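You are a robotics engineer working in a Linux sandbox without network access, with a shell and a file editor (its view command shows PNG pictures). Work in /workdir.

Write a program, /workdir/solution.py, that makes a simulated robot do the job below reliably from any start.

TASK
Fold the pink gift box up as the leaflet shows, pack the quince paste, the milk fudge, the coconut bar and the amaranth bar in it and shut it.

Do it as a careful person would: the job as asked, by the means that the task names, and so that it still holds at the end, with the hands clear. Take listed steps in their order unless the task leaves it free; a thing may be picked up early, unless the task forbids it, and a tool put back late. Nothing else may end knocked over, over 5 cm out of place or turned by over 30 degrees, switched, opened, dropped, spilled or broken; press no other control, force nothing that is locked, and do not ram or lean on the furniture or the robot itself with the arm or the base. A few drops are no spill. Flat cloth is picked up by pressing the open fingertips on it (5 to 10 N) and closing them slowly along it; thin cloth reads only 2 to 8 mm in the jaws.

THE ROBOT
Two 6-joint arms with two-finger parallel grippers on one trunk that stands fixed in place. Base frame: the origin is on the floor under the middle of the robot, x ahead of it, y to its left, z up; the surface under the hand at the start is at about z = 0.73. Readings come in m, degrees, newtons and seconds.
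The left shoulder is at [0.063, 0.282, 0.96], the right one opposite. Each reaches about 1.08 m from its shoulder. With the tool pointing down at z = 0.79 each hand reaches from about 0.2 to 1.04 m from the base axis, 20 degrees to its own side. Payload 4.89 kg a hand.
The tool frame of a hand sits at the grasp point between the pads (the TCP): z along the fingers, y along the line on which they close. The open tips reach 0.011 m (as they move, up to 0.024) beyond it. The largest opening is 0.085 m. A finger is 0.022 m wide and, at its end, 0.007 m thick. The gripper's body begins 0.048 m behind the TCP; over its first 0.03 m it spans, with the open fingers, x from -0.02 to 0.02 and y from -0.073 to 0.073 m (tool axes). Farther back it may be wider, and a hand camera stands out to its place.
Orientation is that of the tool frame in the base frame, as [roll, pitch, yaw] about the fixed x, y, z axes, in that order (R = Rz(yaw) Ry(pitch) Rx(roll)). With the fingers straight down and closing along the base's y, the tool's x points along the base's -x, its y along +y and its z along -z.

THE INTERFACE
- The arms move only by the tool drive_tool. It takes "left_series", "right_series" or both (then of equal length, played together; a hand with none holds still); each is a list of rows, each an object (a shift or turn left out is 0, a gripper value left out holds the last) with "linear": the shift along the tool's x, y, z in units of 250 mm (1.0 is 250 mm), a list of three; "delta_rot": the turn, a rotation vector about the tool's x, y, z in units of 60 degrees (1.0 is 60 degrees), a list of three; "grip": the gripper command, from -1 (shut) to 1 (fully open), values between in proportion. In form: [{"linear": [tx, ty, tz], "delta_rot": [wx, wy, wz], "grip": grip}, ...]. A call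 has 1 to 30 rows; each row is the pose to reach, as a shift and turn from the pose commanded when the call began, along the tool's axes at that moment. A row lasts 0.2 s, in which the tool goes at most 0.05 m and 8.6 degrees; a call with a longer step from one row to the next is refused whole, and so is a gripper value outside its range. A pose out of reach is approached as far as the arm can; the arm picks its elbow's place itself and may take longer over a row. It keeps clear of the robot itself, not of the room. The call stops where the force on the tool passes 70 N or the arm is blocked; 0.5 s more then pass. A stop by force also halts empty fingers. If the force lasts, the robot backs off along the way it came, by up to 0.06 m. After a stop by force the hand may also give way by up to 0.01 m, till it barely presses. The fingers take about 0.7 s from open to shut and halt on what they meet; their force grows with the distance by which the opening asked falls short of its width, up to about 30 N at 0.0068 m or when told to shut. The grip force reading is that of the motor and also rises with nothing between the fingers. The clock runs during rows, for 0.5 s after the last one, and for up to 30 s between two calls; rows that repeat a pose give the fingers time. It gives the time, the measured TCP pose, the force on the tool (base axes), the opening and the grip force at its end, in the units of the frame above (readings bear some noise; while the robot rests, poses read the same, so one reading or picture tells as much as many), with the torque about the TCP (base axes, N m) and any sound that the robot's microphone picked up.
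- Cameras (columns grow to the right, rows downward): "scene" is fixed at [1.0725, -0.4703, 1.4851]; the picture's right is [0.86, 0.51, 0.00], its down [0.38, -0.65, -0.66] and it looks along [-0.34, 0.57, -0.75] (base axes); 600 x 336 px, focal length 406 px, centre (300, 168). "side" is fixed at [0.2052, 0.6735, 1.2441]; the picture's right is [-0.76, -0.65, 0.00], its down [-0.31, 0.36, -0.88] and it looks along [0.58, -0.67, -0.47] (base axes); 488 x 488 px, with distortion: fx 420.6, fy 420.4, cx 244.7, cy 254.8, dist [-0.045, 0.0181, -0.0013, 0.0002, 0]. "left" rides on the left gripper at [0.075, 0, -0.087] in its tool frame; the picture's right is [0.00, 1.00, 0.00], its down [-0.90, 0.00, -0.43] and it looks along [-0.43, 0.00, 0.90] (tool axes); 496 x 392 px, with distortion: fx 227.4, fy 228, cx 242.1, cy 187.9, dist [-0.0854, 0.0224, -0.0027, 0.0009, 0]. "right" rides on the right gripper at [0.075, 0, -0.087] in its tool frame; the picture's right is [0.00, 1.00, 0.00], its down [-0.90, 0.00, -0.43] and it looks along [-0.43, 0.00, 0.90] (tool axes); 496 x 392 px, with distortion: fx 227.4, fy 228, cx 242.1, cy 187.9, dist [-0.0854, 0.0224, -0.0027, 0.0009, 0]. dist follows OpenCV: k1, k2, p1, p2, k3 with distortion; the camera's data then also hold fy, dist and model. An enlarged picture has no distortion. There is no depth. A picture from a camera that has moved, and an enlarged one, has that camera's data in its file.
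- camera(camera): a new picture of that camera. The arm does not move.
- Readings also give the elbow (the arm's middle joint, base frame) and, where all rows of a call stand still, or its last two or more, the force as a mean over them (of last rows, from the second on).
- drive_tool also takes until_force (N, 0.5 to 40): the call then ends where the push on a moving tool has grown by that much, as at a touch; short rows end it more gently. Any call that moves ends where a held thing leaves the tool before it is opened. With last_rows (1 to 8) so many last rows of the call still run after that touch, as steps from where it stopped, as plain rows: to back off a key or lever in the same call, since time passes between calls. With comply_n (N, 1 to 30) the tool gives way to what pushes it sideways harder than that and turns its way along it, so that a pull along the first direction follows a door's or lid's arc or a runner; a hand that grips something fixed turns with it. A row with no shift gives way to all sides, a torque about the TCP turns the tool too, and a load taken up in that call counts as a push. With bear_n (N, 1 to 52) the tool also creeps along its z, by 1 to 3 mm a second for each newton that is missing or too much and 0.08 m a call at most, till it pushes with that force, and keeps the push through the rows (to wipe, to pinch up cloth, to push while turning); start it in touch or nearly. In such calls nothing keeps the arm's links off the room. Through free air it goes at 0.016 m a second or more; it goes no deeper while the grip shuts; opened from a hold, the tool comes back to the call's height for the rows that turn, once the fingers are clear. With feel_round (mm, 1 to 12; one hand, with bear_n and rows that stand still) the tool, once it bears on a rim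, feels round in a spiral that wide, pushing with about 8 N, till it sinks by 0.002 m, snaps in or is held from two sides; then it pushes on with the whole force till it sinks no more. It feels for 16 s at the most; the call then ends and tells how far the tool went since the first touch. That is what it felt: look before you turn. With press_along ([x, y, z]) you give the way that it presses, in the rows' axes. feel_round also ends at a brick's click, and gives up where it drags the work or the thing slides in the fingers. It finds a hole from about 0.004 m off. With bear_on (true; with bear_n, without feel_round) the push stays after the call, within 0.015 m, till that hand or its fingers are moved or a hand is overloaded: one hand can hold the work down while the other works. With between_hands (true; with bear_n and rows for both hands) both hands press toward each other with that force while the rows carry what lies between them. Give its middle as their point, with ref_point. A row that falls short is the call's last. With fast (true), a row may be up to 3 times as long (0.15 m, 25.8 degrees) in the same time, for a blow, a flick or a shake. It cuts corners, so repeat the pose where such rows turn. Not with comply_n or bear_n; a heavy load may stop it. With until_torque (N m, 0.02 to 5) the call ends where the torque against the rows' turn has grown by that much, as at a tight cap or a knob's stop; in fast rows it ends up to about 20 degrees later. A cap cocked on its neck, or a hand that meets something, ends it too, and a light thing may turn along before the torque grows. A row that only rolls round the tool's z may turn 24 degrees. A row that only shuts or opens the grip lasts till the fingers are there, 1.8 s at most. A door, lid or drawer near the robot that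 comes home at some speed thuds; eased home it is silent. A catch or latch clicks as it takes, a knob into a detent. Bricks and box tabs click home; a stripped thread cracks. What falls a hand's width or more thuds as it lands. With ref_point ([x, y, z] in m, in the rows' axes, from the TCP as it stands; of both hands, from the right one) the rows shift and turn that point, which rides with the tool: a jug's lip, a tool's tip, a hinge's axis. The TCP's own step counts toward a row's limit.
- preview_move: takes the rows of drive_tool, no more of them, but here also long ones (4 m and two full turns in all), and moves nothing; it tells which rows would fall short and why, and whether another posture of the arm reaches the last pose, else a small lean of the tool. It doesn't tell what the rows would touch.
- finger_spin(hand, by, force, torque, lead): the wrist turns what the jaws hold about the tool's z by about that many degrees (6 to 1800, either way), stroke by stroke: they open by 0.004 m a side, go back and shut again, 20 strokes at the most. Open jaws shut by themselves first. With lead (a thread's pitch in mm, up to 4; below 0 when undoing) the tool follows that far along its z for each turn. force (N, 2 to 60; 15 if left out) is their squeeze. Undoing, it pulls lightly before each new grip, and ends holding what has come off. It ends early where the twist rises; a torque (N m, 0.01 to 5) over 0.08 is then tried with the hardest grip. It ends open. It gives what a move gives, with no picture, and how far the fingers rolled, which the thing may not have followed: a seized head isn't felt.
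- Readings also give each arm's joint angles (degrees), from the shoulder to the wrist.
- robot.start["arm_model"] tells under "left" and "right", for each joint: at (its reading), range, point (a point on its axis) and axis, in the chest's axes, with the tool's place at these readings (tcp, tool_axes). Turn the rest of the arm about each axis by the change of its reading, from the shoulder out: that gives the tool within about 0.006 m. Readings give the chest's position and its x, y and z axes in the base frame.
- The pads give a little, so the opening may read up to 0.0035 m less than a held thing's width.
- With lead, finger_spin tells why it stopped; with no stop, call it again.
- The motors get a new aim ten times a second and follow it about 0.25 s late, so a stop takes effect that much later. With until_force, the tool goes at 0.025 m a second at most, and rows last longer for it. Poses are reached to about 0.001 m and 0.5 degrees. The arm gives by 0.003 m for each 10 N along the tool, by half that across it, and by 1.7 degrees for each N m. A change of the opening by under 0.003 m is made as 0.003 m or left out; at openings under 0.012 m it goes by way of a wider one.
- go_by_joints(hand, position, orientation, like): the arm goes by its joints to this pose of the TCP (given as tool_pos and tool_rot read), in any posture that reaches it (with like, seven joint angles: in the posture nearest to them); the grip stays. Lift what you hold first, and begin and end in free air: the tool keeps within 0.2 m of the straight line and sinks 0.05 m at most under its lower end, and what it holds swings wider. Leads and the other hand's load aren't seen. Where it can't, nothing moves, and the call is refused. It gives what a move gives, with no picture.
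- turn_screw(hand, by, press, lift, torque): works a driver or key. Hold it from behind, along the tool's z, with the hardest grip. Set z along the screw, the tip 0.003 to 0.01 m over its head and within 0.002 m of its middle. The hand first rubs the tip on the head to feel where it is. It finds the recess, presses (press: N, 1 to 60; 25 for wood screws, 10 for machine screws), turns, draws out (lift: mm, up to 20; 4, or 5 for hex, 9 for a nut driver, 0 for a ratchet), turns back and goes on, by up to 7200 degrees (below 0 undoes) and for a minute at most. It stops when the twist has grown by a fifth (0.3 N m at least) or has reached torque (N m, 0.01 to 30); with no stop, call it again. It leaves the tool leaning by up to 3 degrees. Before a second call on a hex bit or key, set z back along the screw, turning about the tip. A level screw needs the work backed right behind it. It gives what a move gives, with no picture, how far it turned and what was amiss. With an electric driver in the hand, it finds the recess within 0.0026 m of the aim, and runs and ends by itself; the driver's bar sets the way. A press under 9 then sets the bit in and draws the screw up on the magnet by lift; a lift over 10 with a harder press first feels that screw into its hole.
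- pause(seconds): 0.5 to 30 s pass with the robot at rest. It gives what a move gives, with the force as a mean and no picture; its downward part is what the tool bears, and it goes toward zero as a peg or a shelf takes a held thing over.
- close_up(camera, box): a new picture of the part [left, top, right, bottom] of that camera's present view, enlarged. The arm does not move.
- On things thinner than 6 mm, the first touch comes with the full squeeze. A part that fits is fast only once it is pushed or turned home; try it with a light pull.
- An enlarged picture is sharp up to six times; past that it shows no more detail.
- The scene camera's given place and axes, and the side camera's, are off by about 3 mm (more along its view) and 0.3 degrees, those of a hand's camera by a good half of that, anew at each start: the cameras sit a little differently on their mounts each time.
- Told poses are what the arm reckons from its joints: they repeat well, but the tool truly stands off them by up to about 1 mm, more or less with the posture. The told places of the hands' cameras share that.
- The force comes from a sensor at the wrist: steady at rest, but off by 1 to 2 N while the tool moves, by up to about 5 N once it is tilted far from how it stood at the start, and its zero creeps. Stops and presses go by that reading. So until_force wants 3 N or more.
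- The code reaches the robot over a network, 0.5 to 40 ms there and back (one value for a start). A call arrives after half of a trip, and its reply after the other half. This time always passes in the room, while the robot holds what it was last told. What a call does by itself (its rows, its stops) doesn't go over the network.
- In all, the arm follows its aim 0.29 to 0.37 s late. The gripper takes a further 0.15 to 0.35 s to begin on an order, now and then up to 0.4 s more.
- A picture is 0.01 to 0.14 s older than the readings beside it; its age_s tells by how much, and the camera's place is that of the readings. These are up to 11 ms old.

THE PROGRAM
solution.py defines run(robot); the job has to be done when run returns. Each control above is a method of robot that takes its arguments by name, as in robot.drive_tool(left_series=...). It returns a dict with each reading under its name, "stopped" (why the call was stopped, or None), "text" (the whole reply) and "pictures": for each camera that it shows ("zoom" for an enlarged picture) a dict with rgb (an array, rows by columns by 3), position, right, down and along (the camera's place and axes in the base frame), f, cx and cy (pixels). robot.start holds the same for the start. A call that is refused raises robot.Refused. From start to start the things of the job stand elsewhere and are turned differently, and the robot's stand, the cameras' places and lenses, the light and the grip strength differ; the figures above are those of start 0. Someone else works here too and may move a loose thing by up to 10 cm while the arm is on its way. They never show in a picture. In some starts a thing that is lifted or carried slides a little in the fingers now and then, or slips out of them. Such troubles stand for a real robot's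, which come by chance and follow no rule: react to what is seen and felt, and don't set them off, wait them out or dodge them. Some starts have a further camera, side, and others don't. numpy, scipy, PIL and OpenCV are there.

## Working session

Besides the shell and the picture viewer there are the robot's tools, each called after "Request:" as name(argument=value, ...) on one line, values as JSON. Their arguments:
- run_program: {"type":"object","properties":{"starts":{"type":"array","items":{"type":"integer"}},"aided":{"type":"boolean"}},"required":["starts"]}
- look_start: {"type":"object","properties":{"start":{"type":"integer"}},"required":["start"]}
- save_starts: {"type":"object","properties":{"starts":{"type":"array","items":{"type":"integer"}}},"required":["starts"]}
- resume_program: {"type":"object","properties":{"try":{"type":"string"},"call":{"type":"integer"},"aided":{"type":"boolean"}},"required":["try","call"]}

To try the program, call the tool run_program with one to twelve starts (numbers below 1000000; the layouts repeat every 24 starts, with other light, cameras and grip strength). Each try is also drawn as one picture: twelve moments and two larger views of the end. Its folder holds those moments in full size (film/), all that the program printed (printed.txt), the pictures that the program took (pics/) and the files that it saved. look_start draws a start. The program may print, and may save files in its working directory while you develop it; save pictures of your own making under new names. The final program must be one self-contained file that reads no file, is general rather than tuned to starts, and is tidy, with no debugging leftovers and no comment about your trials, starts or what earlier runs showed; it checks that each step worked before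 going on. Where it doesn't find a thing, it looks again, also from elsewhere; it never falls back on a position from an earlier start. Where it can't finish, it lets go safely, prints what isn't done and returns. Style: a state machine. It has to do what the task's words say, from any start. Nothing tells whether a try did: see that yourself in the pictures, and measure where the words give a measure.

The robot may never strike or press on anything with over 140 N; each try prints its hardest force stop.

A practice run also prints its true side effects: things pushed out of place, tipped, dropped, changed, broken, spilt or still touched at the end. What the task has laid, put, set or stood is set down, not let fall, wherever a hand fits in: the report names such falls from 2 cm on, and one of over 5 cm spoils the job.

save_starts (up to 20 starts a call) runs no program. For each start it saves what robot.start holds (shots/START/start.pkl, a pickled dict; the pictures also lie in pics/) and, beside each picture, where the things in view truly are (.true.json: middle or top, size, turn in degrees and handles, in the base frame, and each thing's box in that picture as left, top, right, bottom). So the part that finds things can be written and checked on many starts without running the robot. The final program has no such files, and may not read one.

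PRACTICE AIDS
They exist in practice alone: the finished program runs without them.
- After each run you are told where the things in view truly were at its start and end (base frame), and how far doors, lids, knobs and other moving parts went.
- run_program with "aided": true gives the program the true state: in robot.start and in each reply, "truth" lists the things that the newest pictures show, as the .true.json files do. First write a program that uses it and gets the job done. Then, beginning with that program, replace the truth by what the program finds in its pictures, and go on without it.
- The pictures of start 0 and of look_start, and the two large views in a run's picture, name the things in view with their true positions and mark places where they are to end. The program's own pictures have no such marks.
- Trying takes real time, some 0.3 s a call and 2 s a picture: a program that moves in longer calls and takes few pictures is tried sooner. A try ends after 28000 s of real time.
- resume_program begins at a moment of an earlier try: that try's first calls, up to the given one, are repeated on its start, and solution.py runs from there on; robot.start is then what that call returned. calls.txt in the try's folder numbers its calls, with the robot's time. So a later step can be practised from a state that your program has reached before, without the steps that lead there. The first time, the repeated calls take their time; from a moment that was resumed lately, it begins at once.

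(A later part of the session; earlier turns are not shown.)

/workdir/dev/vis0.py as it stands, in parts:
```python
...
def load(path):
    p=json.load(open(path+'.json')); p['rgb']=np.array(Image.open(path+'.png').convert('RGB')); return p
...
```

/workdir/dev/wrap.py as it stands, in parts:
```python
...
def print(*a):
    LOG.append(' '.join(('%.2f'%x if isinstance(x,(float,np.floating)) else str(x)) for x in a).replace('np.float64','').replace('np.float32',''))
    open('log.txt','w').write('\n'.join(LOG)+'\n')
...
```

```bash
cd /workdir; cat src/g_job.py; cat dev/wrap.py dev/b.sh
```

```text
class State(Enum):
    SURVEY = auto()
    PARK = auto()
    DRAG = auto()
    BACK_WALL = auto()
    FRONT_WALL = auto()
    EARS = auto()
    SIDE_WALLS = auto()
    SLIDE = auto()
    PACK = auto()
    WINGS = auto()
    FLAP = auto()
    LID = auto()
    RECOVER = auto()
    GIVE_UP = auto()
    END = auto()


# How often a state may be entered: 4 times, unless it is listed here.
MOST_VISITS = {State.SURVEY: 45, State.PARK: 14, State.DRAG: 16, State.EARS: 6, State.SIDE_WALLS: 6, State.PACK: 12,
               State.WINGS: 6, State.RECOVER: 14}
# The leaflet's steps in their order, each with the least angles of the hinges that show it done.
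STEPS = {State.BACK_WALL: {"back wall": 70},
         State.FRONT_WALL: {"front wall": 75},
         State.EARS: {f"{hand} {end} ear": 78 for hand in HANDS for end in ("front", "back")},
         State.SIDE_WALLS: {f"{hand} inner wall": 90 for hand in HANDS},
         State.PACK: {},
         State.WINGS: {f"{hand} wing": 70 for hand in HANDS},
         State.FLAP: {"flap": 40},
         State.LID: {"lid": 85}}
# The ways a side wall may stand (outer wall, top, inner wall): flat, sprung back, wrapped loosely, locked.
WALL_SHAPES = FLAT, _, _, LOOSE, LOCKED = (0, 0, 0), (30, 50, 0), (52, 50, 55), (89, 88, 89), (90, 90, 90)
VANTAGES = ((0.68, 0.2, 1.2), (0.62, 0.32, 1.17), (0.74, 0.16, 1.14))
LOOK_FROM = ((190, 10, 180), (33, 0, -90))
STAND_BY = ((290, 0, 170), UPRIGHT, OPENING)


class Job:
    """One method for each state: it does its step, measures the result and names the next state."""

    def __init__(self, robot):
        self.arms = Arms(robot)
        self.eyes = Eyes(self.arms)
        self.grid = Grid(*AREA, 0.002)
        self.box = BoxFrame((0.75, 0, TABLE_HEIGHT), 0)
        self.table = self.site = None
        self.angles = {}
        self.sweets, self.packed = {}, {}
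        self.holds = {}
        self.load = None
        self.visits = Counter()
        self.misses = 0

    def work(self, state=State.SURVEY):
        while state is not State.END:
            self.visits[state] += 1
            if self.visits[state] > MOST_VISITS.get(state, 4):
                state = State.GIVE_UP
            try:
                state = getattr(self, state.name.lower())()
            except (Setback, self.arms.robot.Refused) as setback:
                print(f"{state.name}: {setback}")
                state = State.END if state is State.GIVE_UP else State.RECOVER

    # What is done, and what comes next

    def undone(self, step, hand=""):
        if step is State.PACK:
            return [name for name in TINTS if name not in self.packed]
        return [hinge for hinge, least in STEPS[step].items() if hinge.startswith(hand) and self.angles.get(hinge, 0) < least]

    def side_to_do(self, step, first):
        return next(box for box in (self.frame(first), self.frame(-first)) if self.undone(step, box.worker))

    def next_step(self):
        if not self.holds and self.misplaced():
            return State.PARK
        if self.off_site() > 1:
            return State.SLIDE if not self.undone(State.FRONT_WALL) else State.DRAG
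        return next((step for step in STEPS if self.undone(step)), State.END)

    def goal(self):
        """Where the box belongs: over the table's edge until its walls are up, then wholly on the table."""
        inland = 0 if self.undone(State.SIDE_WALLS) else INLAND_Y - OVERHANG_Y
        return BoxFrame(self.site.to_base((0, inland, 0)), self.site.yaw)

    def off_site(self):
        """How far the box is from there, in units of what is tolerable."""
        x, y, _ = self.goal().from_base(self.box.origin)
        slack = 1 if not self.angles else 2 if self.undone(State.SIDE_WALLS) else 5
        return max(abs(x) / 8, abs(y) / 3, abs(wrapped(self.box.yaw - self.site.yaw)) / 1.2) / slack

    def frame(self, way=1):
        return self.box.facing(way * self.site.side)

    # Looking

    def views_from_above(self):
        x, y, z = VANTAGES[self.misses % len(VANTAGES)]
        self.arms.fly({hand: [(np.array([x, way * y, z]), attitude(0, 0, 180), OPENING)] for hand, way in zip(HANDS, (1, -1))})
        views = []
        for hand, way in zip(HANDS, (1, -1)):
            corners = [(x, way * side, TABLE_HEIGHT) for x, side in ((0.47, 0.55), (0.47, -0.1), (1.12, 0.6), (1.12, -0.1))]
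            views += self.eyes.look(np.array(corners), hand)
        return views

    def find_box(self, views):
        box = search_box(views, self.box, self.angles, range(-180, 180, 4))
        if self.angles:
            box = search_box(views, box, self.angles, box.yaw + np.arange(-20, 21, 4))
        box, _, agreement = fit_box(views, box, self.angles)
        if agreement > 0.3:
            self.box = box
        return agreement > 0.3

    def inspect_blank(self, views):
        """Looks at the blank closely from two sides with each hand, which also shows how the cameras sit."""
        x, y, _ = self.box.to_base(BLANK_MIDDLE)
        for ahead, camera in ((0.03, 180), (0.0, 90)):
            self.arms.fly({hand: [(np.array([min(x + ahead, 0.76), y + way * 0.12, TABLE_HEIGHT + 0.19]),
                                   attitude(0, 0, way * camera), OPENING)] for hand, way in zip(HANDS, (1, -1))})
            views = views + self.eyes.look(box_points(self.box, {}), *HANDS)
        self.box = fit_box(views, self.box, {}, mounts=self.eyes.mounts)[0]

    def inspect_box(self):
        """Measures the pose of the standing box from both sides."""
        self.arms.fly({box.worker: [box.tips(*LOOK_FROM)] for box in (self.frame(), self.frame(-1))})
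        views = self.eyes.look(box_points(self.box, self.angles), *HANDS)
        box, _, agreement = fit_box(views, self.box, self.angles)
        if agreement < 0.35:
            raise Setback("the box is not where it was")
        self.box = box

    def verify(self, views):
        if not in_place(views, self.box, self.angles):
            raise Setback("the box has been moved")

    def examine(self, box, settings):
        """The working hand looks at the box and notes which of these settings its hinges have."""
        self.arms.fly({box.worker: [box.tips(*LOOK_FROM)]})
        views = self.eyes.look(box_points(self.box, *({**self.angles, **setting} for setting in settings)), box.worker)
        self.angles.update(likeliest(views, self.box, self.angles, settings))
        self.verify(views)
        return views[0]

    def find_sweets(self, views):
        names = self.undone(State.PACK)
        allowed = self.table.open_ground()
        if self.angles:
            allowed &= ~grown(self.grid.paint([footprint(self.box, -86, 86, -54, 54)]), 6)
        self.sweets = named(search_sweets(views, self.grid, range(0, 180, 15), len(names), allowed), names)
        missing = [name for name in names if name not in self.sweets]
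        if missing and not self.undone(State.SIDE_WALLS):
            self.find_in_box(missing[0])
        return len(self.sweets) + len(self.packed) == len(TINTS)

    def find_in_box(self, name):
        """Looks into the box for a sweet besides those that are known to be there."""
        box = self.frame()
        self.stand_by()
        grid = Grid(box.origin - 0.12, box.origin + 0.12, 0.0015)
        free = grid.paint([footprint(box, -64, 64, -37, 37)]) & ~grid.paint(sweet.outline() for sweet in self.packed.values())
        self.arms.fly({box.worker: [box.tips(point, (0, 0, -90), OPENING) for point in ((120, -20, 170), (0, 15, 240))]})
        views = self.eyes.look(footprint(box, -90, 90, -60, 60), box.worker)
        for sweet in search_sweets(views, grid, range(0, 180, 6), 1, free, box.origin):
            self.packed[name] = sweet

    # Holding the box

    def hold(self, box, take, release):
        """This frame's holding hand takes the box over from its working hand."""
        if box.holder not in self.holds:
            self.holds[box.holder] = release, box
            take(self.arms, box)
        self.let_go(box.worker)

    def let_go(self, hand):
        if hand in self.holds:
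            release, box = self.holds.pop(hand)
            release(self.arms, box)

    def stand_by(self, *hands):
        self.arms.fly({box.worker: [box.tips(*STAND_BY)] for box in (self.site, self.site.mirror()) if box.worker in (hands or HANDS)})

    def free_hands(self):
        if self.load and self.arms.squeeze(self.load.hand) > FIRM:
            self.arms.fly({self.load.hand: [self.arms.raised(self.load.hand, 30), self.load.at(90)]})
            set_down(self.arms, self.load)
        self.load = None
        for hand in sorted(HANDS, key=lambda hand: hand in self.holds):
            self.arms.settle(hand)
            self.let_go(hand)
            self.arms.withdraw(hand)

    # Making room for the work

    def nearest_hand(self, sweet):
        return self.site.worker if self.site.from_base(sweet.origin)[0] > 0 else self.site.holder

    def busy_ground(self):
        outlines = [footprint(self.site, *zone) for zone in HAND_ZONES]
        if not self.angles:
            outlines += swept_outlines(drag_plan(self.box, self.site))
        return self.grid.gauge(self.grid.paint(outlines))

    def neighbours(self, name):
        return self.grid.gauge(self.grid.paint(sweet.outline() for other, sweet in self.sweets.items() if other != name))

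    def box_ground(self):
        return self.grid.gauge(self.grid.paint([footprint(self.box, -90, 90, -56, 56)] if self.angles else []))

    def handy(self, name):
        """Whether a sweet can be taken by its ends where it lies."""
        sweet = self.sweets[name]
        grips = [grip_on(sweet, self.nearest_hand(sweet), tilt) for tilt in (6, 20)]
        return (self.neighbours(name)(grips[0].fingers()) > 3 and self.box_ground()(grips[0].knuckles()) > 0
                and all(self.arms.stretch(grip.hand, grip.at(100)) < ARM_REACH for grip in grips))

    def misplaced(self):
        """The sweets that lie in the work's way or cannot be taken well."""
        busy, folding = self.busy_ground(), self.undone(State.SIDE_WALLS)
        return [name for name, sweet in self.sweets.items() if folding and busy(sweet.outline()) < 8 or not self.handy(name)]

    def parking_grip(self, name):
        sweet, neighbours, box = self.sweets[name], self.neighbours(name), self.box_ground()
        things = self.grid.gauge(self.table.behind_edge & ~self.table.bare)
        grips = [grip for grip in all_grips(sweet) if self.arms.stretch(grip.hand, grip.at(100)) < ARM_REACH]
        if not grips:
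            raise Setback(f"the {name} is out of reach")
        return max(grips, key=lambda grip: 4 * min(neighbours(grip.fingers()), 8) + 8 * min(box(grip.knuckles()), 4)
                   + min(things(grip.knuckles()), 10) / 2 - grip.tilt / 6 + 20 * (grip.hand == self.nearest_hand(sweet)))

    def parking_place(self, name, grip):
        """The grip's pose at the roomiest place that is out of the work's way and easy to reach."""
        busy, neighbours = self.busy_ground(), self.neighbours(name)
        brink, things = (self.grid.gauge(~self.table.bare & where) for where in (True, self.table.behind_edge))
        spots = np.dstack([self.grid.x, self.grid.y, np.full_like(self.grid.x, TABLE_HEIGHT)])[::3, ::3][self.table.bare[::3, ::3]]
        spots = spots[self.site.from_base(spots)[:, 0] * self.site.from_base(grip.origin)[0] > 0]
        choices = []
        for yaw in (-175, -90, -5):
            if abs(yaw - grip.yaw) > 135:
                continue
            goal = grip.moved((0, 0, 0), yaw)
            sweet = Sweet((0, 0, 0), yaw + 90 * (grip.span < SWEET_LENGTH))
            again = grip_on(sweet, grip.hand, 6)
            body, fingers, knuckles = (spots[:, None] + points[::2] for points in (
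                sweet.outline(), np.vstack([goal.fingers(), again.fingers()]), np.vstack([goal.knuckles(), again.knuckles()])))
            stretch = np.max([self.arms.stretch(grip.hand, (spots + pose[0], pose[1])) for pose in (goal.at(100), again.at(100))], 0)
            room = np.min([busy(body) - 14, brink(body) - 6, neighbours(fingers) - 8, neighbours(body) - 26,
                           (ARM_REACH - 0.015 - stretch) * 1000], 0)
            score = (np.minimum(room, 12) * 4 + np.minimum(things(knuckles), 20) / 2
                     - np.linalg.norm(spots - grip.origin, axis=1) * 40)
            choices.append((score.max(), room[score.argmax()], yaw, tuple(spots[score.argmax()])))
        _, room, yaw, spot = max(choices)
        if room < 0:
            raise Setback(f"there is no room to set the {name} aside")
        return grip.moved(spot, yaw)

    def sight_sweet(self, name, grip, heights):
        """Looks at a sweet from one height after another, as glare may hide it, and aims the grip anew."""
        sweet = self.sweets[name]
        for height in heights:
            self.arms.fly({grip.hand: [grip.open_at(height)]})
            found = confirm_sweet(*self.eyes.look(footprint(sweet, -55, 55, -45, 45), grip.hand), sweet)
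            if found:
                self.sweets[name] = found
                return grip.moved(found.origin, grip.yaw + found.yaw - sweet.yaw)
        raise Setback(f"the {name} is not where it was")

    def pick_up(self, name, grip):
        """Closes in on a sweet, looking on the way, and takes it. Returns the grip as made."""
        self.arms.fly({grip.hand: [grip.open_at(130)]})
        for heights in ((100, 140), (40, 70, 100)):
            grip = self.sight_sweet(name, grip, heights)
        self.arms.fly({grip.hand: [grip.open_at(30)]})
        if not close_on_sweet(self.arms, grip, name):
            self.arms.move({grip.hand: [grip.open_at(0)] * 2})
            raise Setback(f"the fingers missed the {name}")
        self.load = grip
        return grip

    def free_slot(self, hand):
        """The side and row for the next sweet, and the height of what it will lie on."""
        own = 1 if hand == "right" else -1
        packed = self.grid.gauge(self.grid.paint(sweet.outline() for sweet in self.packed.values()))
        for side, row in ((own, BACK_ROW), (own, FRONT_ROW), (-own, BACK_ROW), (-own, FRONT_ROW)):
            if packed(footprint(self.box.facing(side), SLOT_X - 33, SLOT_X + 33, row - 14, row + 14)) > 0:
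                return side, row, CARD
        return own, BACK_ROW, CARD + SWEET_HEIGHT

    # The states

    def survey(self):
        """Finds the box and the sweets from above."""
        views = self.views_from_above()
        found = self.find_box(views)
        if found:
            if not self.angles and (self.site is None or self.off_site() < 2):
                self.inspect_blank(views)
            if self.site is None:
                self.table = Table(views, self.grid, self.box)
            found = self.find_sweets(views)
        if not found:
            self.misses += 1
            return State.SURVEY if self.misses < 9 else State.GIVE_UP
        self.table.bare |= grown(self.grid.paint(sweet.outline() for sweet in self.sweets.values()), 9) & self.table.behind_edge
        self.site = self.site or choose_site(self.table)
        if self.angles:
            self.stand_by()
            self.inspect_box()
        return self.next_step()

    def park(self):
        """Sets aside a sweet that lies in the way."""
        name = max(self.misplaced(), key=lambda name: min(self.neighbours(name)(self.parking_grip(name).fingers()), 8))
        grip = self.parking_grip(name)
        goal = self.parking_place(name, grip)
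        self.stand_by()
        grip = self.pick_up(name, grip)
        carry(self.arms, grip.hand, [grip.at(28)])
        set_down(self.arms, goal)
        self.load = None
        return State.SURVEY

    def drag(self):
        """Drags the blank to the table's edge."""
        first, last = drag_plan(self.box, self.site)[:2]
        holds = drag_holds(self.arms, self.table, first, last)
        hover(self.arms, holds, 70)
        hover(self.arms, holds, 25)
        self.verify(self.eyes.look(box_points(self.box, self.angles), *HANDS))
        drag_blank(self.arms, holds, first, last)
        return State.SURVEY

    def back_wall(self):
        box = self.frame()
        if self.angles.get("back wall", 0) < 30:
            self.let_go(box.holder)
            self.stand_by()
            approach_blank(self.arms, box)
            self.verify(self.eyes.look(box_points(self.box, self.angles), *HANDS))
            self.holds[box.holder] = release_base, box
            lift_lid(self.arms, box)
        else:
            self.hold(box, press_base, release_base)
            go_behind_lid(self.arms, box, self.angles["back wall"], self.angles["lid"], -8)
        set_back_wall(self.arms, box)
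        self.examine(box, [{"back wall": wall, "lid": lid} for wall in range(0, 96, 4) for lid in (0, -16)])
        if self.angles["back wall"] < 30:
            self.angles.clear()
            raise Setback("the finger missed the lid")
        self.arms.lift_off(box.holder)
        del self.holds[box.holder]
        return self.next_step()

    def front_wall(self):
        box = self.frame()
        self.hold(box, press_base, release_base)
        set_front_wall(self.arms, box)
        self.examine(box, [{"front wall": angle} for angle in range(90, -1, -5)])
        return self.next_step()

    def ears(self):
        box = self.side_to_do(State.EARS, -1)
        self.hold(box, pinch_front_wall, release_front_wall)
        self.arms.fly({box.worker: [box.tips(*LOOK_FROM)]})
        ears = self.undone(State.EARS, box.worker)
        for ear in ears:
            (set_front_ear if "front" in ear else set_back_ear)(self.arms, box)
        view = self.examine(box, [{"back wall": wall} for wall in range(72, 93, 4)])
        self.angles.update({ear: edge_angle(view, self.box, self.angles, ear) for ear in ears})
        return self.next_step()

    def side_walls(self):
        box = self.side_to_do(State.SIDE_WALLS, 1)
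        hinges = [f"{box.worker} {part}" for part in ("outer wall", "wall top", "inner wall")]
        self.hold(box, pinch_front_wall, release_front_wall)
        if (self.angles["lid"] < -8 or self.angles["back wall"] < 82) and self.visits[State.SIDE_WALLS] <= 2:
            nudge_upright(self.arms, box, 18)
            self.examine(box, [{"back wall": wall, "lid": lid} for wall in range(72, 93, 3) for lid in (-16, -8, 0)])
            return State.SIDE_WALLS
        self.arms.fly({box.worker: [box.tips(*LOOK_FROM)]})
        clicks = self.arms.clicks
        (wrap_side_wall if self.angles.get(hinges[0], 0) < 45 else straddle_side_wall)(self.arms, box)
        if squeeze_side_wall(self.arms, box) < 9:
            for y in (WALL_Y, 22, -28):
                if self.arms.clicks < clicks + 2:
                    press_side_wall(self.arms, box, y)
        shapes = [shape for shape in WALL_SHAPES if shape != (LOOSE if self.arms.clicks > clicks else LOCKED)]
        self.examine(box, [dict(zip(hinges, shape)) for shape in shapes])
        return self.next_step()

    def slide(self):
        """Brings the standing box to where it belongs."""
        box = self.frame(-1 if self.site.worker in self.holds else 1)
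        self.hold(box, pinch_front_wall, release_front_wall)
        self.box = self.goal()
        box = self.box.facing(box.side)
        self.holds[box.holder] = release_front_wall, box
        slide_box(self.arms, box)
        self.let_go(box.holder)
        self.inspect_box()
        return self.next_step()

    def pack(self):
        name = self.undone(State.PACK)[0]
        hand = self.nearest_hand(self.sweets[name])
        side, row, floor = self.free_slot(hand)
        box, own = self.box.facing(side), self.box.facing(1 if hand == "right" else -1)
        self.arms.fly({hand: [own.tips(*STAND_BY)], own.holder: [own.mirror().tips(*LOOK_FROM)]})
        grip = self.pick_up(name, grip_on(self.sweets[name], hand, 20 if row > 0 else 6))
        carry(self.arms, hand, way_to_box(grip, box, row))
        self.verify(self.eyes.glance(box_points(self.box, self.angles), own.holder))
        set_in_box(self.arms, grip, box, row, floor)
        self.load = None
        slot = Sweet(box.to_base((SLOT_X, row, 0)), box.yaw)
        found = confirm_sweet(*self.eyes.look(footprint(box, -85, 85, -55, 55), hand), slot)
        self.stand_by(hand)
        if not found:
            return State.SURVEY
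        self.packed[name] = Sweet(found.origin, found.yaw)
        del self.sweets[name]
        if not self.sweets:
            self.inspect_box()
        return self.next_step()

    def wings(self):
        box = self.side_to_do(State.WINGS, -1)
        wing = f"{box.worker} wing"
        self.let_go(box.worker)
        self.hold(box, pinch_flap, release_flap)
        set_wing(self.arms, box)
        self.angles[wing] = edge_angle(self.examine(box, [{wing: 0}, {wing: 84}]), self.box, self.angles, wing)
        return self.next_step()

    def flap(self):
        box = self.frame()
        self.let_go(box.worker)
        self.hold(box, pinch_flap, release_flap)
        self.holds[box.worker] = leave_back, box.mirror()
        back_box(self.arms, box.mirror())
        set_flap(self.arms, box)
        del self.holds[box.holder]
        self.examine(box.mirror(), [{"flap": flap, "lid": lid} for flap in range(0, 81, 4) for lid in (0, 6)])
        return self.next_step()

    def lid(self):
        box = self.frame(-1)
        self.hold(box, back_box, leave_back)
        tuck_flap(self.arms, box, self.angles["lid"], self.angles["flap"])
        self.let_go(box.holder)
        press_lid(self.arms, box)
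        self.examine(box, [{"lid": 90, "flap": 90}] + [{"lid": lid, "flap": 52} for lid in range(0, 75, 4)]
                     + [{"lid": lid, "flap": 96} for lid in range(70, 85, 4)])
        return self.next_step()

    def recover(self):
        self.free_hands()
        return State.SURVEY

    def give_up(self):
        print("Not done:", ", ".join(part for step in STEPS for part in self.undone(step)))
        self.free_hands()
        return State.END


def run(robot):
    Job(robot).work()


# ---------------------------------------------------------------- development only
import json, pickle, base64, zlib, traceback, time as _time
np.set_printoptions(suppress=True,linewidth=250,precision=2)
LOG=[]; REC=[]
def print(*a):
    LOG.append(' '.join(('%.2f'%x if isinstance(x,(float,np.floating)) else str(x)) for x in a).replace('np.float64','').replace('np.float32',''))
    open('log.txt','w').write('\n'.join(LOG)+'\n')
def tangles(tr):
    o=[]
    for t in tr:
        if t['name']=='pink gift box': o.insert(0,f"box {t['centre'][0]*1000:.0f},{t['centre'][1]*1000:.0f},{t['yaw']:.0f}"+(f" t{t['tilt']}" if t['tilt'] else ''))
        elif 'now' in t and t['name'].startswith('pink') and abs(t['now'])>0.9: o.append(''.join(w[0] for w in t['name'][14:].split())+'=%.0f'%t['now'])
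    return ' '.join(sorted(o))
class Spy:
    def __init__(s,r,start): s.Refused=r.Refused; s.r=r; s.start=start; s.n=0; s.T={}; s.t=0; s.truth=[]; s.pic=0
    def __getattr__(s,name):
        def call(**k):
            s.n+=1; r=getattr(s.r,name)(**k); s.t=r.get('time',s.t)
            if r.get('pictures'):
                s.truth=r.get('truth',[]); s.pic=s.n
                for t in s.truth: s.T[t['name']]=t
            extra=[l for l in r['text'].split('\n') if l.strip() and not l.startswith(('left_','right_','chest','time','stopped','stops so')) and 'joints allow' not in l] if name=='drive_tool' else []
            if r.get('stopped') or extra:
                fr=[f.name for f in traceback.extract_stack() if f.name not in('move','fly','grip','call','run','work','<module>','wrapper') and f.filename==traceback.extract_stack()[-1].filename]
                print(f'   ! {s.n}','/'.join(fr[-2:]),(r.get('stopped') or '').replace('; the commanded pose is now the measured one','').replace('stopped in ',''),*extra,*([f"{h[0]}:z{r[h+'_tool_pos'][2]:.3f} w{r[h+'_gripper_width']*1000:.1f} F{r[h+'_grip_force']}" for h in HANDS if h+'_series' in k] if r.get('stopped') else []))
            return r
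        return call
def pose_of(b): return None if b is None else ([float(v) for v in b.origin],float(b.yaw),int(b.side))
def dump(job):
    d={}
    for k,v in job.__dict__.items():
        if k in('arms','eyes','grid') or callable(v): continue
        if k=='load': v=None
        if isinstance(v,BoxFrame): v=('BF',pose_of(v))
        elif isinstance(v,Table): v=('TB',{a:b for a,b in v.__dict__.items() if a!='grid'})
        elif k=='sweets': v=('SW',{n:(w.origin,w.yaw,w.score,w.tint) for n,w in v.items()})
        elif isinstance(v,State): v=('ST',v.name)
        elif k=='packed': v=('SW',{n:(w.origin,w.yaw,w.score,w.tint) for n,w in v.items()})
        elif k=='holds': v=('HO',{h:(f.__name__,pose_of(b)) for h,(f,b) in v.items()})
        elif k=='visits': v=('VI',{a.name:b for a,b in v.items()})
        d[k]=v
    d['_mounts']=job.eyes.mounts; d['_aim']=job.arms.aim
    return d
def restore(job,d):
    for h in HANDS: job.eyes.mounts[h][:]=d['_mounts'][h]
    job.arms.aim=d['_aim']
    for k,v in d.items():
        if k[0]=='_': continue
        if isinstance(v,tuple) and v and isinstance(v[0],str):
            if v[0]=='BF': v=BoxFrame(*v[1])
            elif v[0]=='TB': t=Table.__new__(Table); t.__dict__.update(v[1]); t.grid=job.grid; v=t
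            elif v[0]=='SW': v={n:Sweet(*w) for n,w in v[1].items()}
            elif v[0]=='HO': v={h:(globals()[f],BoxFrame(*b)) for h,(f,b) in v[1].items()}
            elif v[0]=='VI': v=Counter({State[a]:b for a,b in v[1].items()})
        setattr(job,k,v)
def run(robot):
    start=dict(robot.start); R=globals().get('RESUME'); state=State.SURVEY
    if R: R=pickle.loads(zlib.decompress(base64.b64decode(R))); start['arm_model']=R['_model']
    spy=Spy(robot,start); spy.n=R['_n'] if R else 0
    job=Job(spy)
    if R: restore(job,R); state=State[R['_state']]
    glance=job.eyes.glance
    def logged_look(points,*hands):
        views=[]
        for h in hands:
            views+=glance(points,h)
            REC.append(dict(n=spy.n,hand=h,by=['/'.join(f.name for f in traceback.extract_stack()[-6:-1]),''],truth=spy.truth,box=pose_of(job.box),angles=dict(job.angles),mount=job.eyes.mounts[h].tolist(),
              sweets={n:pose_of(w) for n,w in job.sweets.items()},packed={n:pose_of(w) for n,w in job.packed.items()},arms={g:[np.array(v).tolist() for v in job.arms.pose(g)]+[job.arms.width(g)] for g in HANDS},position=views[-1].position.tolist()))
        json.dump(REC,open('looks.json','w'),default=float)
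        return views
    job.eyes.glance=logged_look
    pick=job.pick_up
    def logged_pick(name,grip):
        g=None
        try: g=pick(name,grip); return g
        finally:
            t=spy.T.get(name); print(f'   pick {spy.n}',name[:3],grip.hand[0],int(grip.span),grip.tilt,f'w={job.arms.width(grip.hand):.1f} F={job.arms.squeeze(grip.hand)}',t and (t['centre'],t['yaw']),g and t and g.from_base(t['centre'])[:2].round())
    job.pick_up=logged_pick
    hold=job.hold
    def logged_hold(box,take,release):
        new=box.holder not in job.holds
        hold(box,take,release)
        if new and 'pinch' in take.__name__: print(f'   {take.__name__} w={job.arms.width(box.holder):.1f} F={job.arms.squeeze(box.holder)}')
    job.hold=logged_hold
    STOP=globals().get('STOP_AT')
    for st in State:
        if st.name.lower() not in vars(Job): continue
        def wrapper(st=st,f=getattr(job,st.name.lower())):
            if st.name==STOP: raise KeyboardInterrupt
            d=dump(job); d.update(_n=spy.n,_state=st.name,_model=start['arm_model']); open(f'state_{spy.n}.b64','wb').write(base64.b64encode(zlib.compress(pickle.dumps(d))))
            n0,A0,P0=spy.n,dict(job.angles),set(job.packed); r=None
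            try: r=f(); return r
            finally:
                t=spy.T.get('pink gift box'); e=t and job.box.from_base(t['centre'])
                ch={k:v for k,v in job.angles.items() if A0.get(k)!=v}
                def ta(k):
                    t=[t for t in spy.truth if t['name'][14:].replace('lid wing','wing').replace('tuck flap','flap')==k]; return '%.0f'%t[0]['now'] if t else '?'
                o=[f'#{n0} {st.name} {spy.t:.0f}s {job.box.origin[0]*1000:.0f},{job.box.origin[1]*1000:.0f},{job.box.yaw:.1f}',(f"e({e[0]:.0f},{e[1]:.0f},{wrapped(t['yaw']-job.box.yaw):.0f})" if t else '')]
                o+=[''.join(w[0] for w in k.split())+f'={v:.0f}/{ta(k)}' for k,v in ch.items()]
                if st is State.SURVEY and job.site and n0<3: o+=['site',(job.site.origin[:2]*1000).round(),job.site.side,' '.join(f"{n[:3]}{w.score:.2f}"+(f"e{np.linalg.norm(w.origin[:2]-spy.T[n]['centre'][:2])*1000:.0f}" if n in spy.T else '') for n,w in job.sweets.items())]
                for n in set(job.packed)-P0: w=job.packed[n]; o+=[n[:3],job.box.from_base(w.origin)[:2].round(),round(wrapped(w.yaw-job.box.yaw,180)),n in spy.T and (job.box.from_base(spy.T[n]['centre']).round(),spy.T[n]['tilt'])]
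                print(*o)
        setattr(job,st.name.lower(),wrapper)
    try: experiment(job,spy) if 'experiment' in globals() else job.work(state)
    except KeyboardInterrupt: print('stopped on purpose')
    except Exception: print(traceback.format_exc()[-600:])
    print(f'[{spy.t:.0f}s #{spy.n}] end')
#!/bin/bash
# b.sh [STOP_AT] [state file] [experiment]
cd /workdir; cat src/[a-g]_*.py dev/wrap.py $3 > solution.py
[ -n "$1" ] && [ "$1" != - ] && echo "STOP_AT='$1'" >> solution.py
[ -n "$2" ] && [ "$2" != - ] && echo "RESUME='$(cat $2)'" >> solution.py
python3 -m py_compile solution.py && echo built; date
```

```bash
cd /workdir; ls runs/048_start2 runs/048_start2/film; sed -n 268,298p runs/048_start2/calls.txt | cut -c1-200; ls runs/048_start2/pics | sed -n 60,200p | tr '\n' ' '
```

```text
runs/048_start2:
calls.txt
film
film.png
log.txt
looks.json
pics
printed.txt
solution.py
state_109.b64
state_122.b64
state_132.b64
state_145.b64
state_15.b64
state_163.b64
state_172.b64
state_188.b64
state_2.b64
state_204.b64
state_212.b64
state_226.b64
state_244.b64
state_251.b64
state_272.b64
state_287.b64
state_294.b64
state_301.b64
state_303.b64
state_310.b64
state_312.b64
state_319.b64
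state_321.b64
state_328.b64
state_33.b64
state_330.b64
state_337.b64
state_339.b64
state_346.b64
state_348.b64
state_355.b64
state_357.b64
state_364.b64
state_366.b64
state_373.b64
state_375.b64
state_38.b64
state_382.b64
state_384.b64
state_391.b64
state_393.b64
state_400.b64
state_402.b64
state_409.b64
state_411.b64
state_418.b64
state_56.b64
state_61.b64
state_79.b64
state_84.b64
state_94.b64
state_99.b64

runs/048_start2/film:
00_0s.png
01_25s.png
02_60s.png
03_84s.png
04_125s.png
05_162s.png
06_230s.png
07_287s.png
08_401s.png
09_497s.png
10_650s.png
11_694s.png
268 433.0 s drive_tool
269 434.6 s drive_tool
270 435.7 s pause
271 435.7 s close_up
272 438.0 s drive_tool
273 439.8 s drive_tool
274 442.9 s drive_tool
275 443.8 s drive_tool
276 444.8 s pause
277 444.8 s close_up
278 446.3 s drive_tool
279 447.3 s pause
280 447.3 s close_up
281 448.5 s drive_tool
282 449.6 s drive_tool
283 450.9 s drive_tool
284 452.2 s drive_tool
285 453.2 s pause
286 457.6 s drive_tool
287 457.7 s close_up
288 461.0 s drive_tool
289 462.1 s drive_tool
290 463.2 s drive_tool
291 464.3 s drive_tool
292 465.4 s drive_tool
293 466.9 s drive_tool
294 469.0 s drive_tool
295 472.1 s drive_tool
296 473.2 s pause
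297 473.2 s close_up
298 474.3 s pause
125_zoom.png 134_zoom.json 134_zoom.png 136_zoom.json 136_zoom.png 140_zoom.json 140_zoom.png 141_zoom.json 141_zoom.png 144_zoom.json 144_zoom.png 145_zoom.json 145_zoom.png 150_zoom.json 150_zoom.png 151_zoom.json 151_zoom.png 160_zoom.json 160_zoom.png 162_zoom.json 162_zoom.png 166_zoom.json 166_zoom.png 167_zoom.json 167_zoom.png 170_zoom.json 170_zoom.png 171_zoom.json 171_zoom.png 176_zoom.json 176_zoom.png 177_zoom.json 177_zoom.png 191_zoom.json 191_zoom.png 203_zoom.json 203_zoom.png 222_zoom.json 222_zoom.png 240_zoom.json 240_zoom.png 249_zoom.json 249_zoom.png 264_zoom.json 264_zoom.png 284_zoom.json 284_zoom.png 290_zoom.json 290_zoom.png 291_zoom.json 291_zoom.png 296_zoom.json 296_zoom.png 299_zoom.json 299_zoom.png 307_zoom.json 307_zoom.png 312_zoom.json 312_zoom.png 318_zoom.json 318_zoom.png 322_zoom.json 322_zoom.png 329_zoom.json 329_zoom.png 340_zoom.json 340_zoom.png 342_zoom.json 342_zoom.png 349_zoom.json 349_zoom.png 351_zoom.json 351_zoom.png 359_zoom.json 359_zoom.png 361_zoom.json 361_zoom.png 368_zoom.json 368_zoom.png 371_zoom.json 371_zoom.png 378_zoom.json 378_zoom.png 380_zoom.json 380_zoom.png 388_zoom.json 388_zoom.png 390_zoom.json 390_zoom.png 397_zoom.json 397_zoom.png 399_zoom.json 399_zoom.png 407_zoom.json 407_zoom.png 409_zoom.json 409_zoom.png 416_zoom.json 416_zoom.png 418_zoom.json 418_zoom.png 426_zoom.json 426_zoom.png 428_zoom.json 428_zoom.png 435_zoom.json 435_zoom.png 437_zoom.json 437_zoom.png 445_zoom.json 445_zoom.png 447_zoom.json 447_zoom.png 454_zoom.json 454_zoom.png 456_zoom.json 456_zoom.png 463_zoom.json 463_zoom.png 465_zoom.json 465_zoom.png 
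```

```bash
cd /workdir; for s in 0 17 1; do echo == $s; cut -c1-200 runs/048_start$s/log.txt; done
```

```text
== 0
#2 SURVEY 13s 775,60,-115.9 e(-0,1,-0) site [640. 105.] -1 coc0.79e2 mil0.58e0 qui0.55e0 ama0.38e2
   pick 28 mil r 58 6 w=56.1 F=3.7 ([0.698, -0.152, 0.739], 58.0) [ 1. -1.]
#15 PARK 37s 775,60,-115.9 e(-0,1,-0)
#33 SURVEY 42s 776,60,-115.9 e(-1,-1,-0)
   pick 51 ama l 58 18 w=56.8 F=4.8 ([0.952, 0.301, 0.739], -13.0) [-1. -1.]
#38 PARK 71s 776,60,-115.9 e(-1,-1,-0)
#56 SURVEY 75s 776,59,-115.9 e(-2,-0,-0)
#61 DRAG 93s 776,59,-115.9 e(-2,-0,-0)
#71 SURVEY 98s 662,104,-94.6 e(-2,0,1)
#76 DRAG 116s 662,104,-94.6 e(-2,0,1)
#86 SURVEY 130s 644,107,-90.9 e(-0,0,-0)
#99 DRAG 146s 644,107,-90.9 e(-0,0,-0)
#109 SURVEY 160s 642,106,-90.4 e(-0,0,0)
#122 BACK_WALL 197s 642,106,-90.4 e(-0,-1,-1) bw=84/83 l=-16/-16
#140 FRONT_WALL 220s 642,106,-90.4 e(-0,0,-1) fw=90/88
   pinch_front_wall w=2.0 F=23.9
#149 EARS 261s 642,106,-90.4 e(-2,1,0) bw=76/77 rfe=99/93 rbe=90/86
   pinch_front_wall w=2.0 F=24.4
#165 EARS 302s 642,106,-90.4 e(-2,0,0) lfe=90/93 lbe=87/88
#181 SIDE_WALLS 316s 642,106,-90.4 e(-1,0,0) bw=87/86 l=0/-1
   ! 199 press_side_wall/bear  heard: click, click
#189 SIDE_WALLS 341s 642,106,-90.4 e(-2,0,0) low=90/? lwt=90/? liw=90/90
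   pinch_front_wall w=2.0 F=23.2
   ! 217 press_side_wall/bear  heard: click, click
#203 SIDE_WALLS 376s 642,106,-90.4 e(-2,0,-1) row=90/? rwt=90/? riw=90/?
#221 SLIDE 385s 682,106,-90.4 e(0,1,0)
   pick 241 qui l 58 20 w=50.8 F=3.2 ([0.706, 0.416, 0.739], 152.0) [-0. -1.]
#228 PACK 411s 682,106,-90.4 e(0,1,0) qui [-34.  25.] 0 (array([-35.,  23.,  11.]), 0)
   pick 262 mil r 58 20 w=56.1 F=4.1 ([0.668, -0.197, 0.739], 5.0) [-0. -2.]
#249 PACK 438s 682,106,-90.4 e(0,1,0) mil [36. 25.] 3 (array([36., 23., 11.]), 0)
   pick 283 coc r 58 6 w=58.4 F=8.3 ([0.772, -0.17, 0.739], -116.0) [ 1. -2.]
#270 PACK 462s 682,106,-90.4 e(0,1,0) coc [ 36. -15.] -3 (array([ 36., -17.,  11.]), 0)
   pick 304 ama l 58 6 w=56.1 F=4.9 ([0.805, 0.324, 0.739], -90.0) [-1. -1.]
#291 PACK 489s 682,106,-90.4 e(-0,1,0) ama [-36. -16.] 0 (array([-37., -17.,  11.]), 0)
   pinch_flap w=2.0 F=23.5
#316 WINGS 513s 682,106,-90.4 e(-0,-1,0) rw=93/83
   pinch_flap w=2.0 F=23.6
#325 WINGS 540s 682,106,-90.4 e(-0,-1,0) lw=90/84
#336 FLAP 566s 682,106,-90.4 e(-1,0,0) l=6/-0 f=52/?
#346 LID 590s 682,106,-90.4 e(-1,0,0) l=90/? f=90/?
[590s #356] end
== 17
#2 SURVEY 13s 682,70,-73.2 e(-0,1,0) site [592.  40.] -1 coc0.75e2 qui0.69e1 mil0.59e1 ama0.47e0
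   pick 28 qui l 34 6 w=29.3 F=3.8 ([0.619, 0.22, 0.741], 143.0) [-0. -1.]
#15 PARK 35s 682,70,-73.2 e(-0,1,0)
#33 SURVEY 40s 682,70,-73.2 e(0,1,0)
   pick 51 mil r 58 6 w=56.0 F=3.9 ([0.68, -0.213, 0.739], 40.0) [-1. -1.]
#38 PARK 63s 682,70,-73.2 e(0,1,0)
#56 SURVEY 68s 682,70,-73.2 e(0,1,0)
#61 DRAG 86s 682,70,-73.2 e(0,1,0)
#71 SURVEY 90s 607,41,-87.0 e(-1,0,-0)
#76 DRAG 108s 607,41,-87.0 e(-1,0,-0)
#86 SURVEY 121s 596,41,-89.2 e(-0,-0,0)
#99 DRAG 137s 596,41,-89.2 e(-0,-0,0)
#109 SURVEY 150s 594,40,-89.7 e(-1,-0,-0)
#122 BACK_WALL 186s 594,40,-89.7 e(-1,-1,-0) bw=84/83 l=-16/-16
#140 FRONT_WALL 208s 594,40,-89.7 e(-1,-1,-0) fw=90/88
   pinch_front_wall w=2.0 F=32.5
#149 EARS 247s 594,40,-89.7 e(-1,-0,-0) bw=72/73 rfe=96/92 rbe=87/87
   pinch_front_wall w=2.0 F=32.6
#165 EARS 287s 594,40,-89.7 e(-1,1,-0) bw=76/77 lfe=93/93 lbe=87/87
#181 SIDE_WALLS 302s 594,40,-89.7 e(-1,1,-0) bw=87/86 l=0/2
   ! 199 press_side_wall/bear  heard: click, click
#189 SIDE_WALLS 326s 594,40,-89.7 e(0,1,-0) low=90/? lwt=90/? liw=90/89
   pinch_front_wall w=2.0 F=32.7
   ! 212 side_walls/wrap_side_wall row 14 (right hand): the held thing left the tool r:z0.763 w20.9 F1.3
   ! 218 press_side_wall/bear  heard: click, click
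#203 SIDE_WALLS 360s 594,40,-89.7 e(0,1,-0) row=90/? rwt=90/? riw=90/?
#222 SLIDE 367s 634,39,-90.3 e(-1,1,0)
   pick 242 qui l 58 20 w=50.4 F=3.7 ([0.618, 0.318, 0.739], 180.0) [ 0. -1.]
#229 PACK 397s 634,39,-90.3 e(-1,1,0) qui [-34.  25.] 0 (array([-35.,  23.,  11.]), 0)
   pick 263 mil r 58 20 w=55.6 F=4.4 ([0.716, -0.232, 0.739], 5.0) [-0. -3.]
#250 PACK 423s 634,39,-90.3 e(-1,1,0) mil [35. 24.] 3 (array([35., 23., 11.]), 0)
   pick 284 coc r 58 6 w=58.4 F=10.9 ([0.88, -0.169, 0.739], 116.0) [-0. -2.]
#271 PACK 446s 634,39,-90.3 e(-1,1,0) coc [ 36. -15.] 0 (array([ 36., -18.,  11.]), 0)
   pick 305 ama l 58 6 w=56.0 F=5.0 ([0.762, 0.316, 0.739], -148.0) [-1. -1.]
#292 PACK 475s 636,39,-90.9 e(-1,-1,1) ama [-35. -18.] 1 (array([-35., -20.,  11.]), 0)
   pinch_flap w=2.0 F=31.9
#317 WINGS 498s 636,39,-90.9 e(-2,0,-0) rw=93/82
   pinch_flap w=2.0 F=32.7
#326 WINGS 526s 636,39,-90.9 e(-3,0,-0) lw=87/84
#337 FLAP 551s 636,39,-90.9 e(-3,-1,-0) l=6/-0 f=52/?
#347 LID 575s 636,39,-90.9 e(-3,1,-0) l=90/? f=90/?
[575s #357] end
== 1
#2 SURVEY 13s 738,98,-124.2 e(-1,-1,0) site [642.  80.] -1 coc0.78e2 qui0.54e2 mil0.48e3 ama0.40e7
   pick 28 coc r 34 6 w=34.0 F=5.5 ([0.758, -0.179, 0.739], -55.0) [ 2. -1.]
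#15 PARK 39s 738,98,-124.2 e(-1,-1,0)
#33 SURVEY 44s 738,97,-124.3 e(-1,-2,0)
   ! 50 pick_up/close_on_sweet row 1 (right hand): the held thing left the tool r:z0.755 w56.9 F11.4
   pick 52 mil r 58 18 w=55.6 F=5.1 ([0.975, -0.126, 0.739], -92.0) [ 0. -3.]
#38 PARK 70s 738,97,-124.3 e(-1,-2,0)
#57 SURVEY 75s 738,97,-124.3 e(-1,-2,0)
   pick 75 ama l 34 18 w=32.8 F=4.6 ([0.991, 0.227, 0.739], 178.0) [-1. -3.]
#62 PARK 102s 738,97,-124.3 e(-1,-2,0)
#80 SURVEY 107s 738,97,-124.3 e(-1,-2,0)
#85 DRAG 126s 738,97,-124.3 e(-1,-2,0)
#95 SURVEY 131s 657,86,-95.6 e(-1,-1,-0)
#100 DRAG 149s 657,86,-95.6 e(-1,-1,-0)
#110 SURVEY 163s 645,83,-90.9 e(-0,-1,-0)
#123 DRAG 179s 645,83,-90.9 e(-0,-1,-0)
#133 SURVEY 193s 643,81,-90.2 e(-1,-1,0)
#146 BACK_WALL 230s 643,81,-90.2 e(-0,-3,0) bw=84/84 l=-16/-17
#164 FRONT_WALL 253s 643,81,-90.2 e(-0,-1,-1) fw=90/89
   pinch_front_wall w=2.0 F=36.7
#173 EARS 293s 643,81,-90.2 e(-1,-1,0) bw=72/74 rfe=93/92 rbe=93/87
   pinch_front_wall w=2.0 F=36.7
#189 EARS 336s 643,81,-90.2 e(-1,0,0) bw=76/78 lfe=90/94 lbe=93/89
#205 SIDE_WALLS 350s 643,81,-90.2 e(-1,0,0) bw=90/88 l=0/2
   ! 223 press_side_wall/bear  heard: click, click
#213 SIDE_WALLS 375s 643,81,-90.2 e(-1,0,0) low=90/? lwt=90/? liw=90/90
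   pinch_front_wall w=2.0 F=37.0
   ! 241 press_side_wall/bear  heard: click, click
#227 SIDE_WALLS 409s 643,81,-90.2 e(-2,-1,0) row=90/? rwt=90/? riw=90/?
#245 SLIDE 417s 684,80,-89.9 e(-2,-0,-0)
   pick 265 qui l 58 20 w=50.4 F=4.1 ([0.712, 0.44, 0.739], 75.0) [-0. -2.]
#252 PACK 442s 684,80,-89.9 e(-2,-0,-0) qui [-35.  24.] 0 (array([-36.,  23.,  11.]), 0)
   pick 286 mil r 58 20 w=55.3 F=6.4 ([0.907, -0.156, 0.739], -89.0) [ 0. -3.]
#273 PACK 468s 684,80,-89.9 e(-2,-0,-0) mil [36. 24.] 0 (array([36., 21., 11.]), 0)
   pick 307 coc r 58 6 w=58.0 F=12.5 ([0.818, -0.156, 0.739], 0.0) [ 1. -1.]
#294 PACK 496s 684,80,-89.9 e(-2,-0,-0) coc [ 35. -16.] 0 (array([ 35., -19.,  11.]), 0)
   pick 328 ama l 58 6 w=55.6 F=8.0 ([0.824, 0.345, 0.739], -95.0) [ 0. -1.]
#315 PACK 524s 684,80,-89.9 e(-2,-0,-0) ama [-35. -15.] 0 (array([-36., -17.,  11.]), 0)
   pinch_flap w=2.0 F=36.5
#340 WINGS 547s 684,80,-89.9 e(-2,-0,-0) rw=87/82
   pinch_flap w=2.0 F=36.2
#349 WINGS 575s 684,80,-89.9 e(-1,-0,-0) lw=87/84
#360 FLAP 603s 684,80,-89.9 e(-2,-2,1) f=60/?
#370 LID 628s 684,80,-89.9 e(-2,-3,-0) l=90/? f=90/?
[628s #380] end
```

```bash
cd /workdir; python3 - <<'E'
import json
R=json.load(open('runs/048_start2/looks.json'))
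for r in R:
    if 262<r['n']<300:
        b=[t for t in r['truth'] if t['name']=='pink gift box']
        print(r['n'],r['hand'],r['by'][0][-50:],b and (b[0]['centre'],b[0]['yaw']),[ (h,[round(x,3) for x in r['arms'][h][0]]) for h in r['arms']])
E
python3 dev/mont.py 3 0.8 runs/048_start2/pics/{312,318,322,329}_zoom.png runs/048_start2/film/08_401s.png runs/048_start2/film/09_497s.png; cat dev/mont.py
```

```text
266 right <module>/run/work/wrapper/pack ([0.635, 0.081, 0.731], -90.0) [('left', [0.637, 0.115, 0.83]), ('right', [0.644, -0.122, 0.93])]
271 left run/work/wrapper/pack/look ([0.635, 0.081, 0.731], -90.0) [('left', [0.627, 0.116, 0.873]), ('right', [0.643, -0.122, 0.93])]
277 right pack/logged_pick/pick_up/sight_sweet/look ([0.635, 0.081, 0.731], -90.0) [('left', [0.646, 0.284, 0.93]), ('right', [0.856, -0.121, 0.849])]
280 right pack/logged_pick/pick_up/sight_sweet/look ([0.635, 0.081, 0.731], -90.0) [('left', [0.646, 0.284, 0.93]), ('right', [0.853, -0.124, 0.789])]
287 left <module>/run/work/wrapper/pack ([0.634, 0.243, 0.731], -118.0) [('left', [0.646, 0.285, 0.93]), ('right', [0.638, 0.05, 0.832])]
297 left work/wrapper/survey/views_from_above/look ([0.634, 0.243, 0.731], -118.0) [('left', [0.68, 0.201, 1.2]), ('right', [0.68, -0.2, 1.2])]
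299 right work/wrapper/survey/views_from_above/look ([0.634, 0.243, 0.731], -118.0) [('left', [0.68, 0.201, 1.2]), ('right', [0.68, -0.2, 1.2])]
import sys,glob
from PIL import Image, ImageDraw
def mont(files,out,cols=3,scale=1.0):
    ims=[Image.open(f).convert('RGB') for f in files]
    w=max(i.width for i in ims); h=max(i.height for i in ims)
    rows=(len(ims)+cols-1)//cols
    W=Image.new('RGB',(w*cols,h*rows))
    for k,(im,f) in enumerate(zip(ims,files)):
        ImageDraw.Draw(im).text((3,3),f.split('/')[-1],fill=(255,255,0))
        W.paste(im,((k%cols)*w,(k//cols)*h))
    if scale!=1: W=W.resize((int(W.width*scale),int(W.height*scale)),Image.LANCZOS)
    W.save(out)
if __name__=='__main__':
    mont(sys.argv[3:],'/workdir/tmp/a.png',int(sys.argv[1]),float(sys.argv[2]))
```

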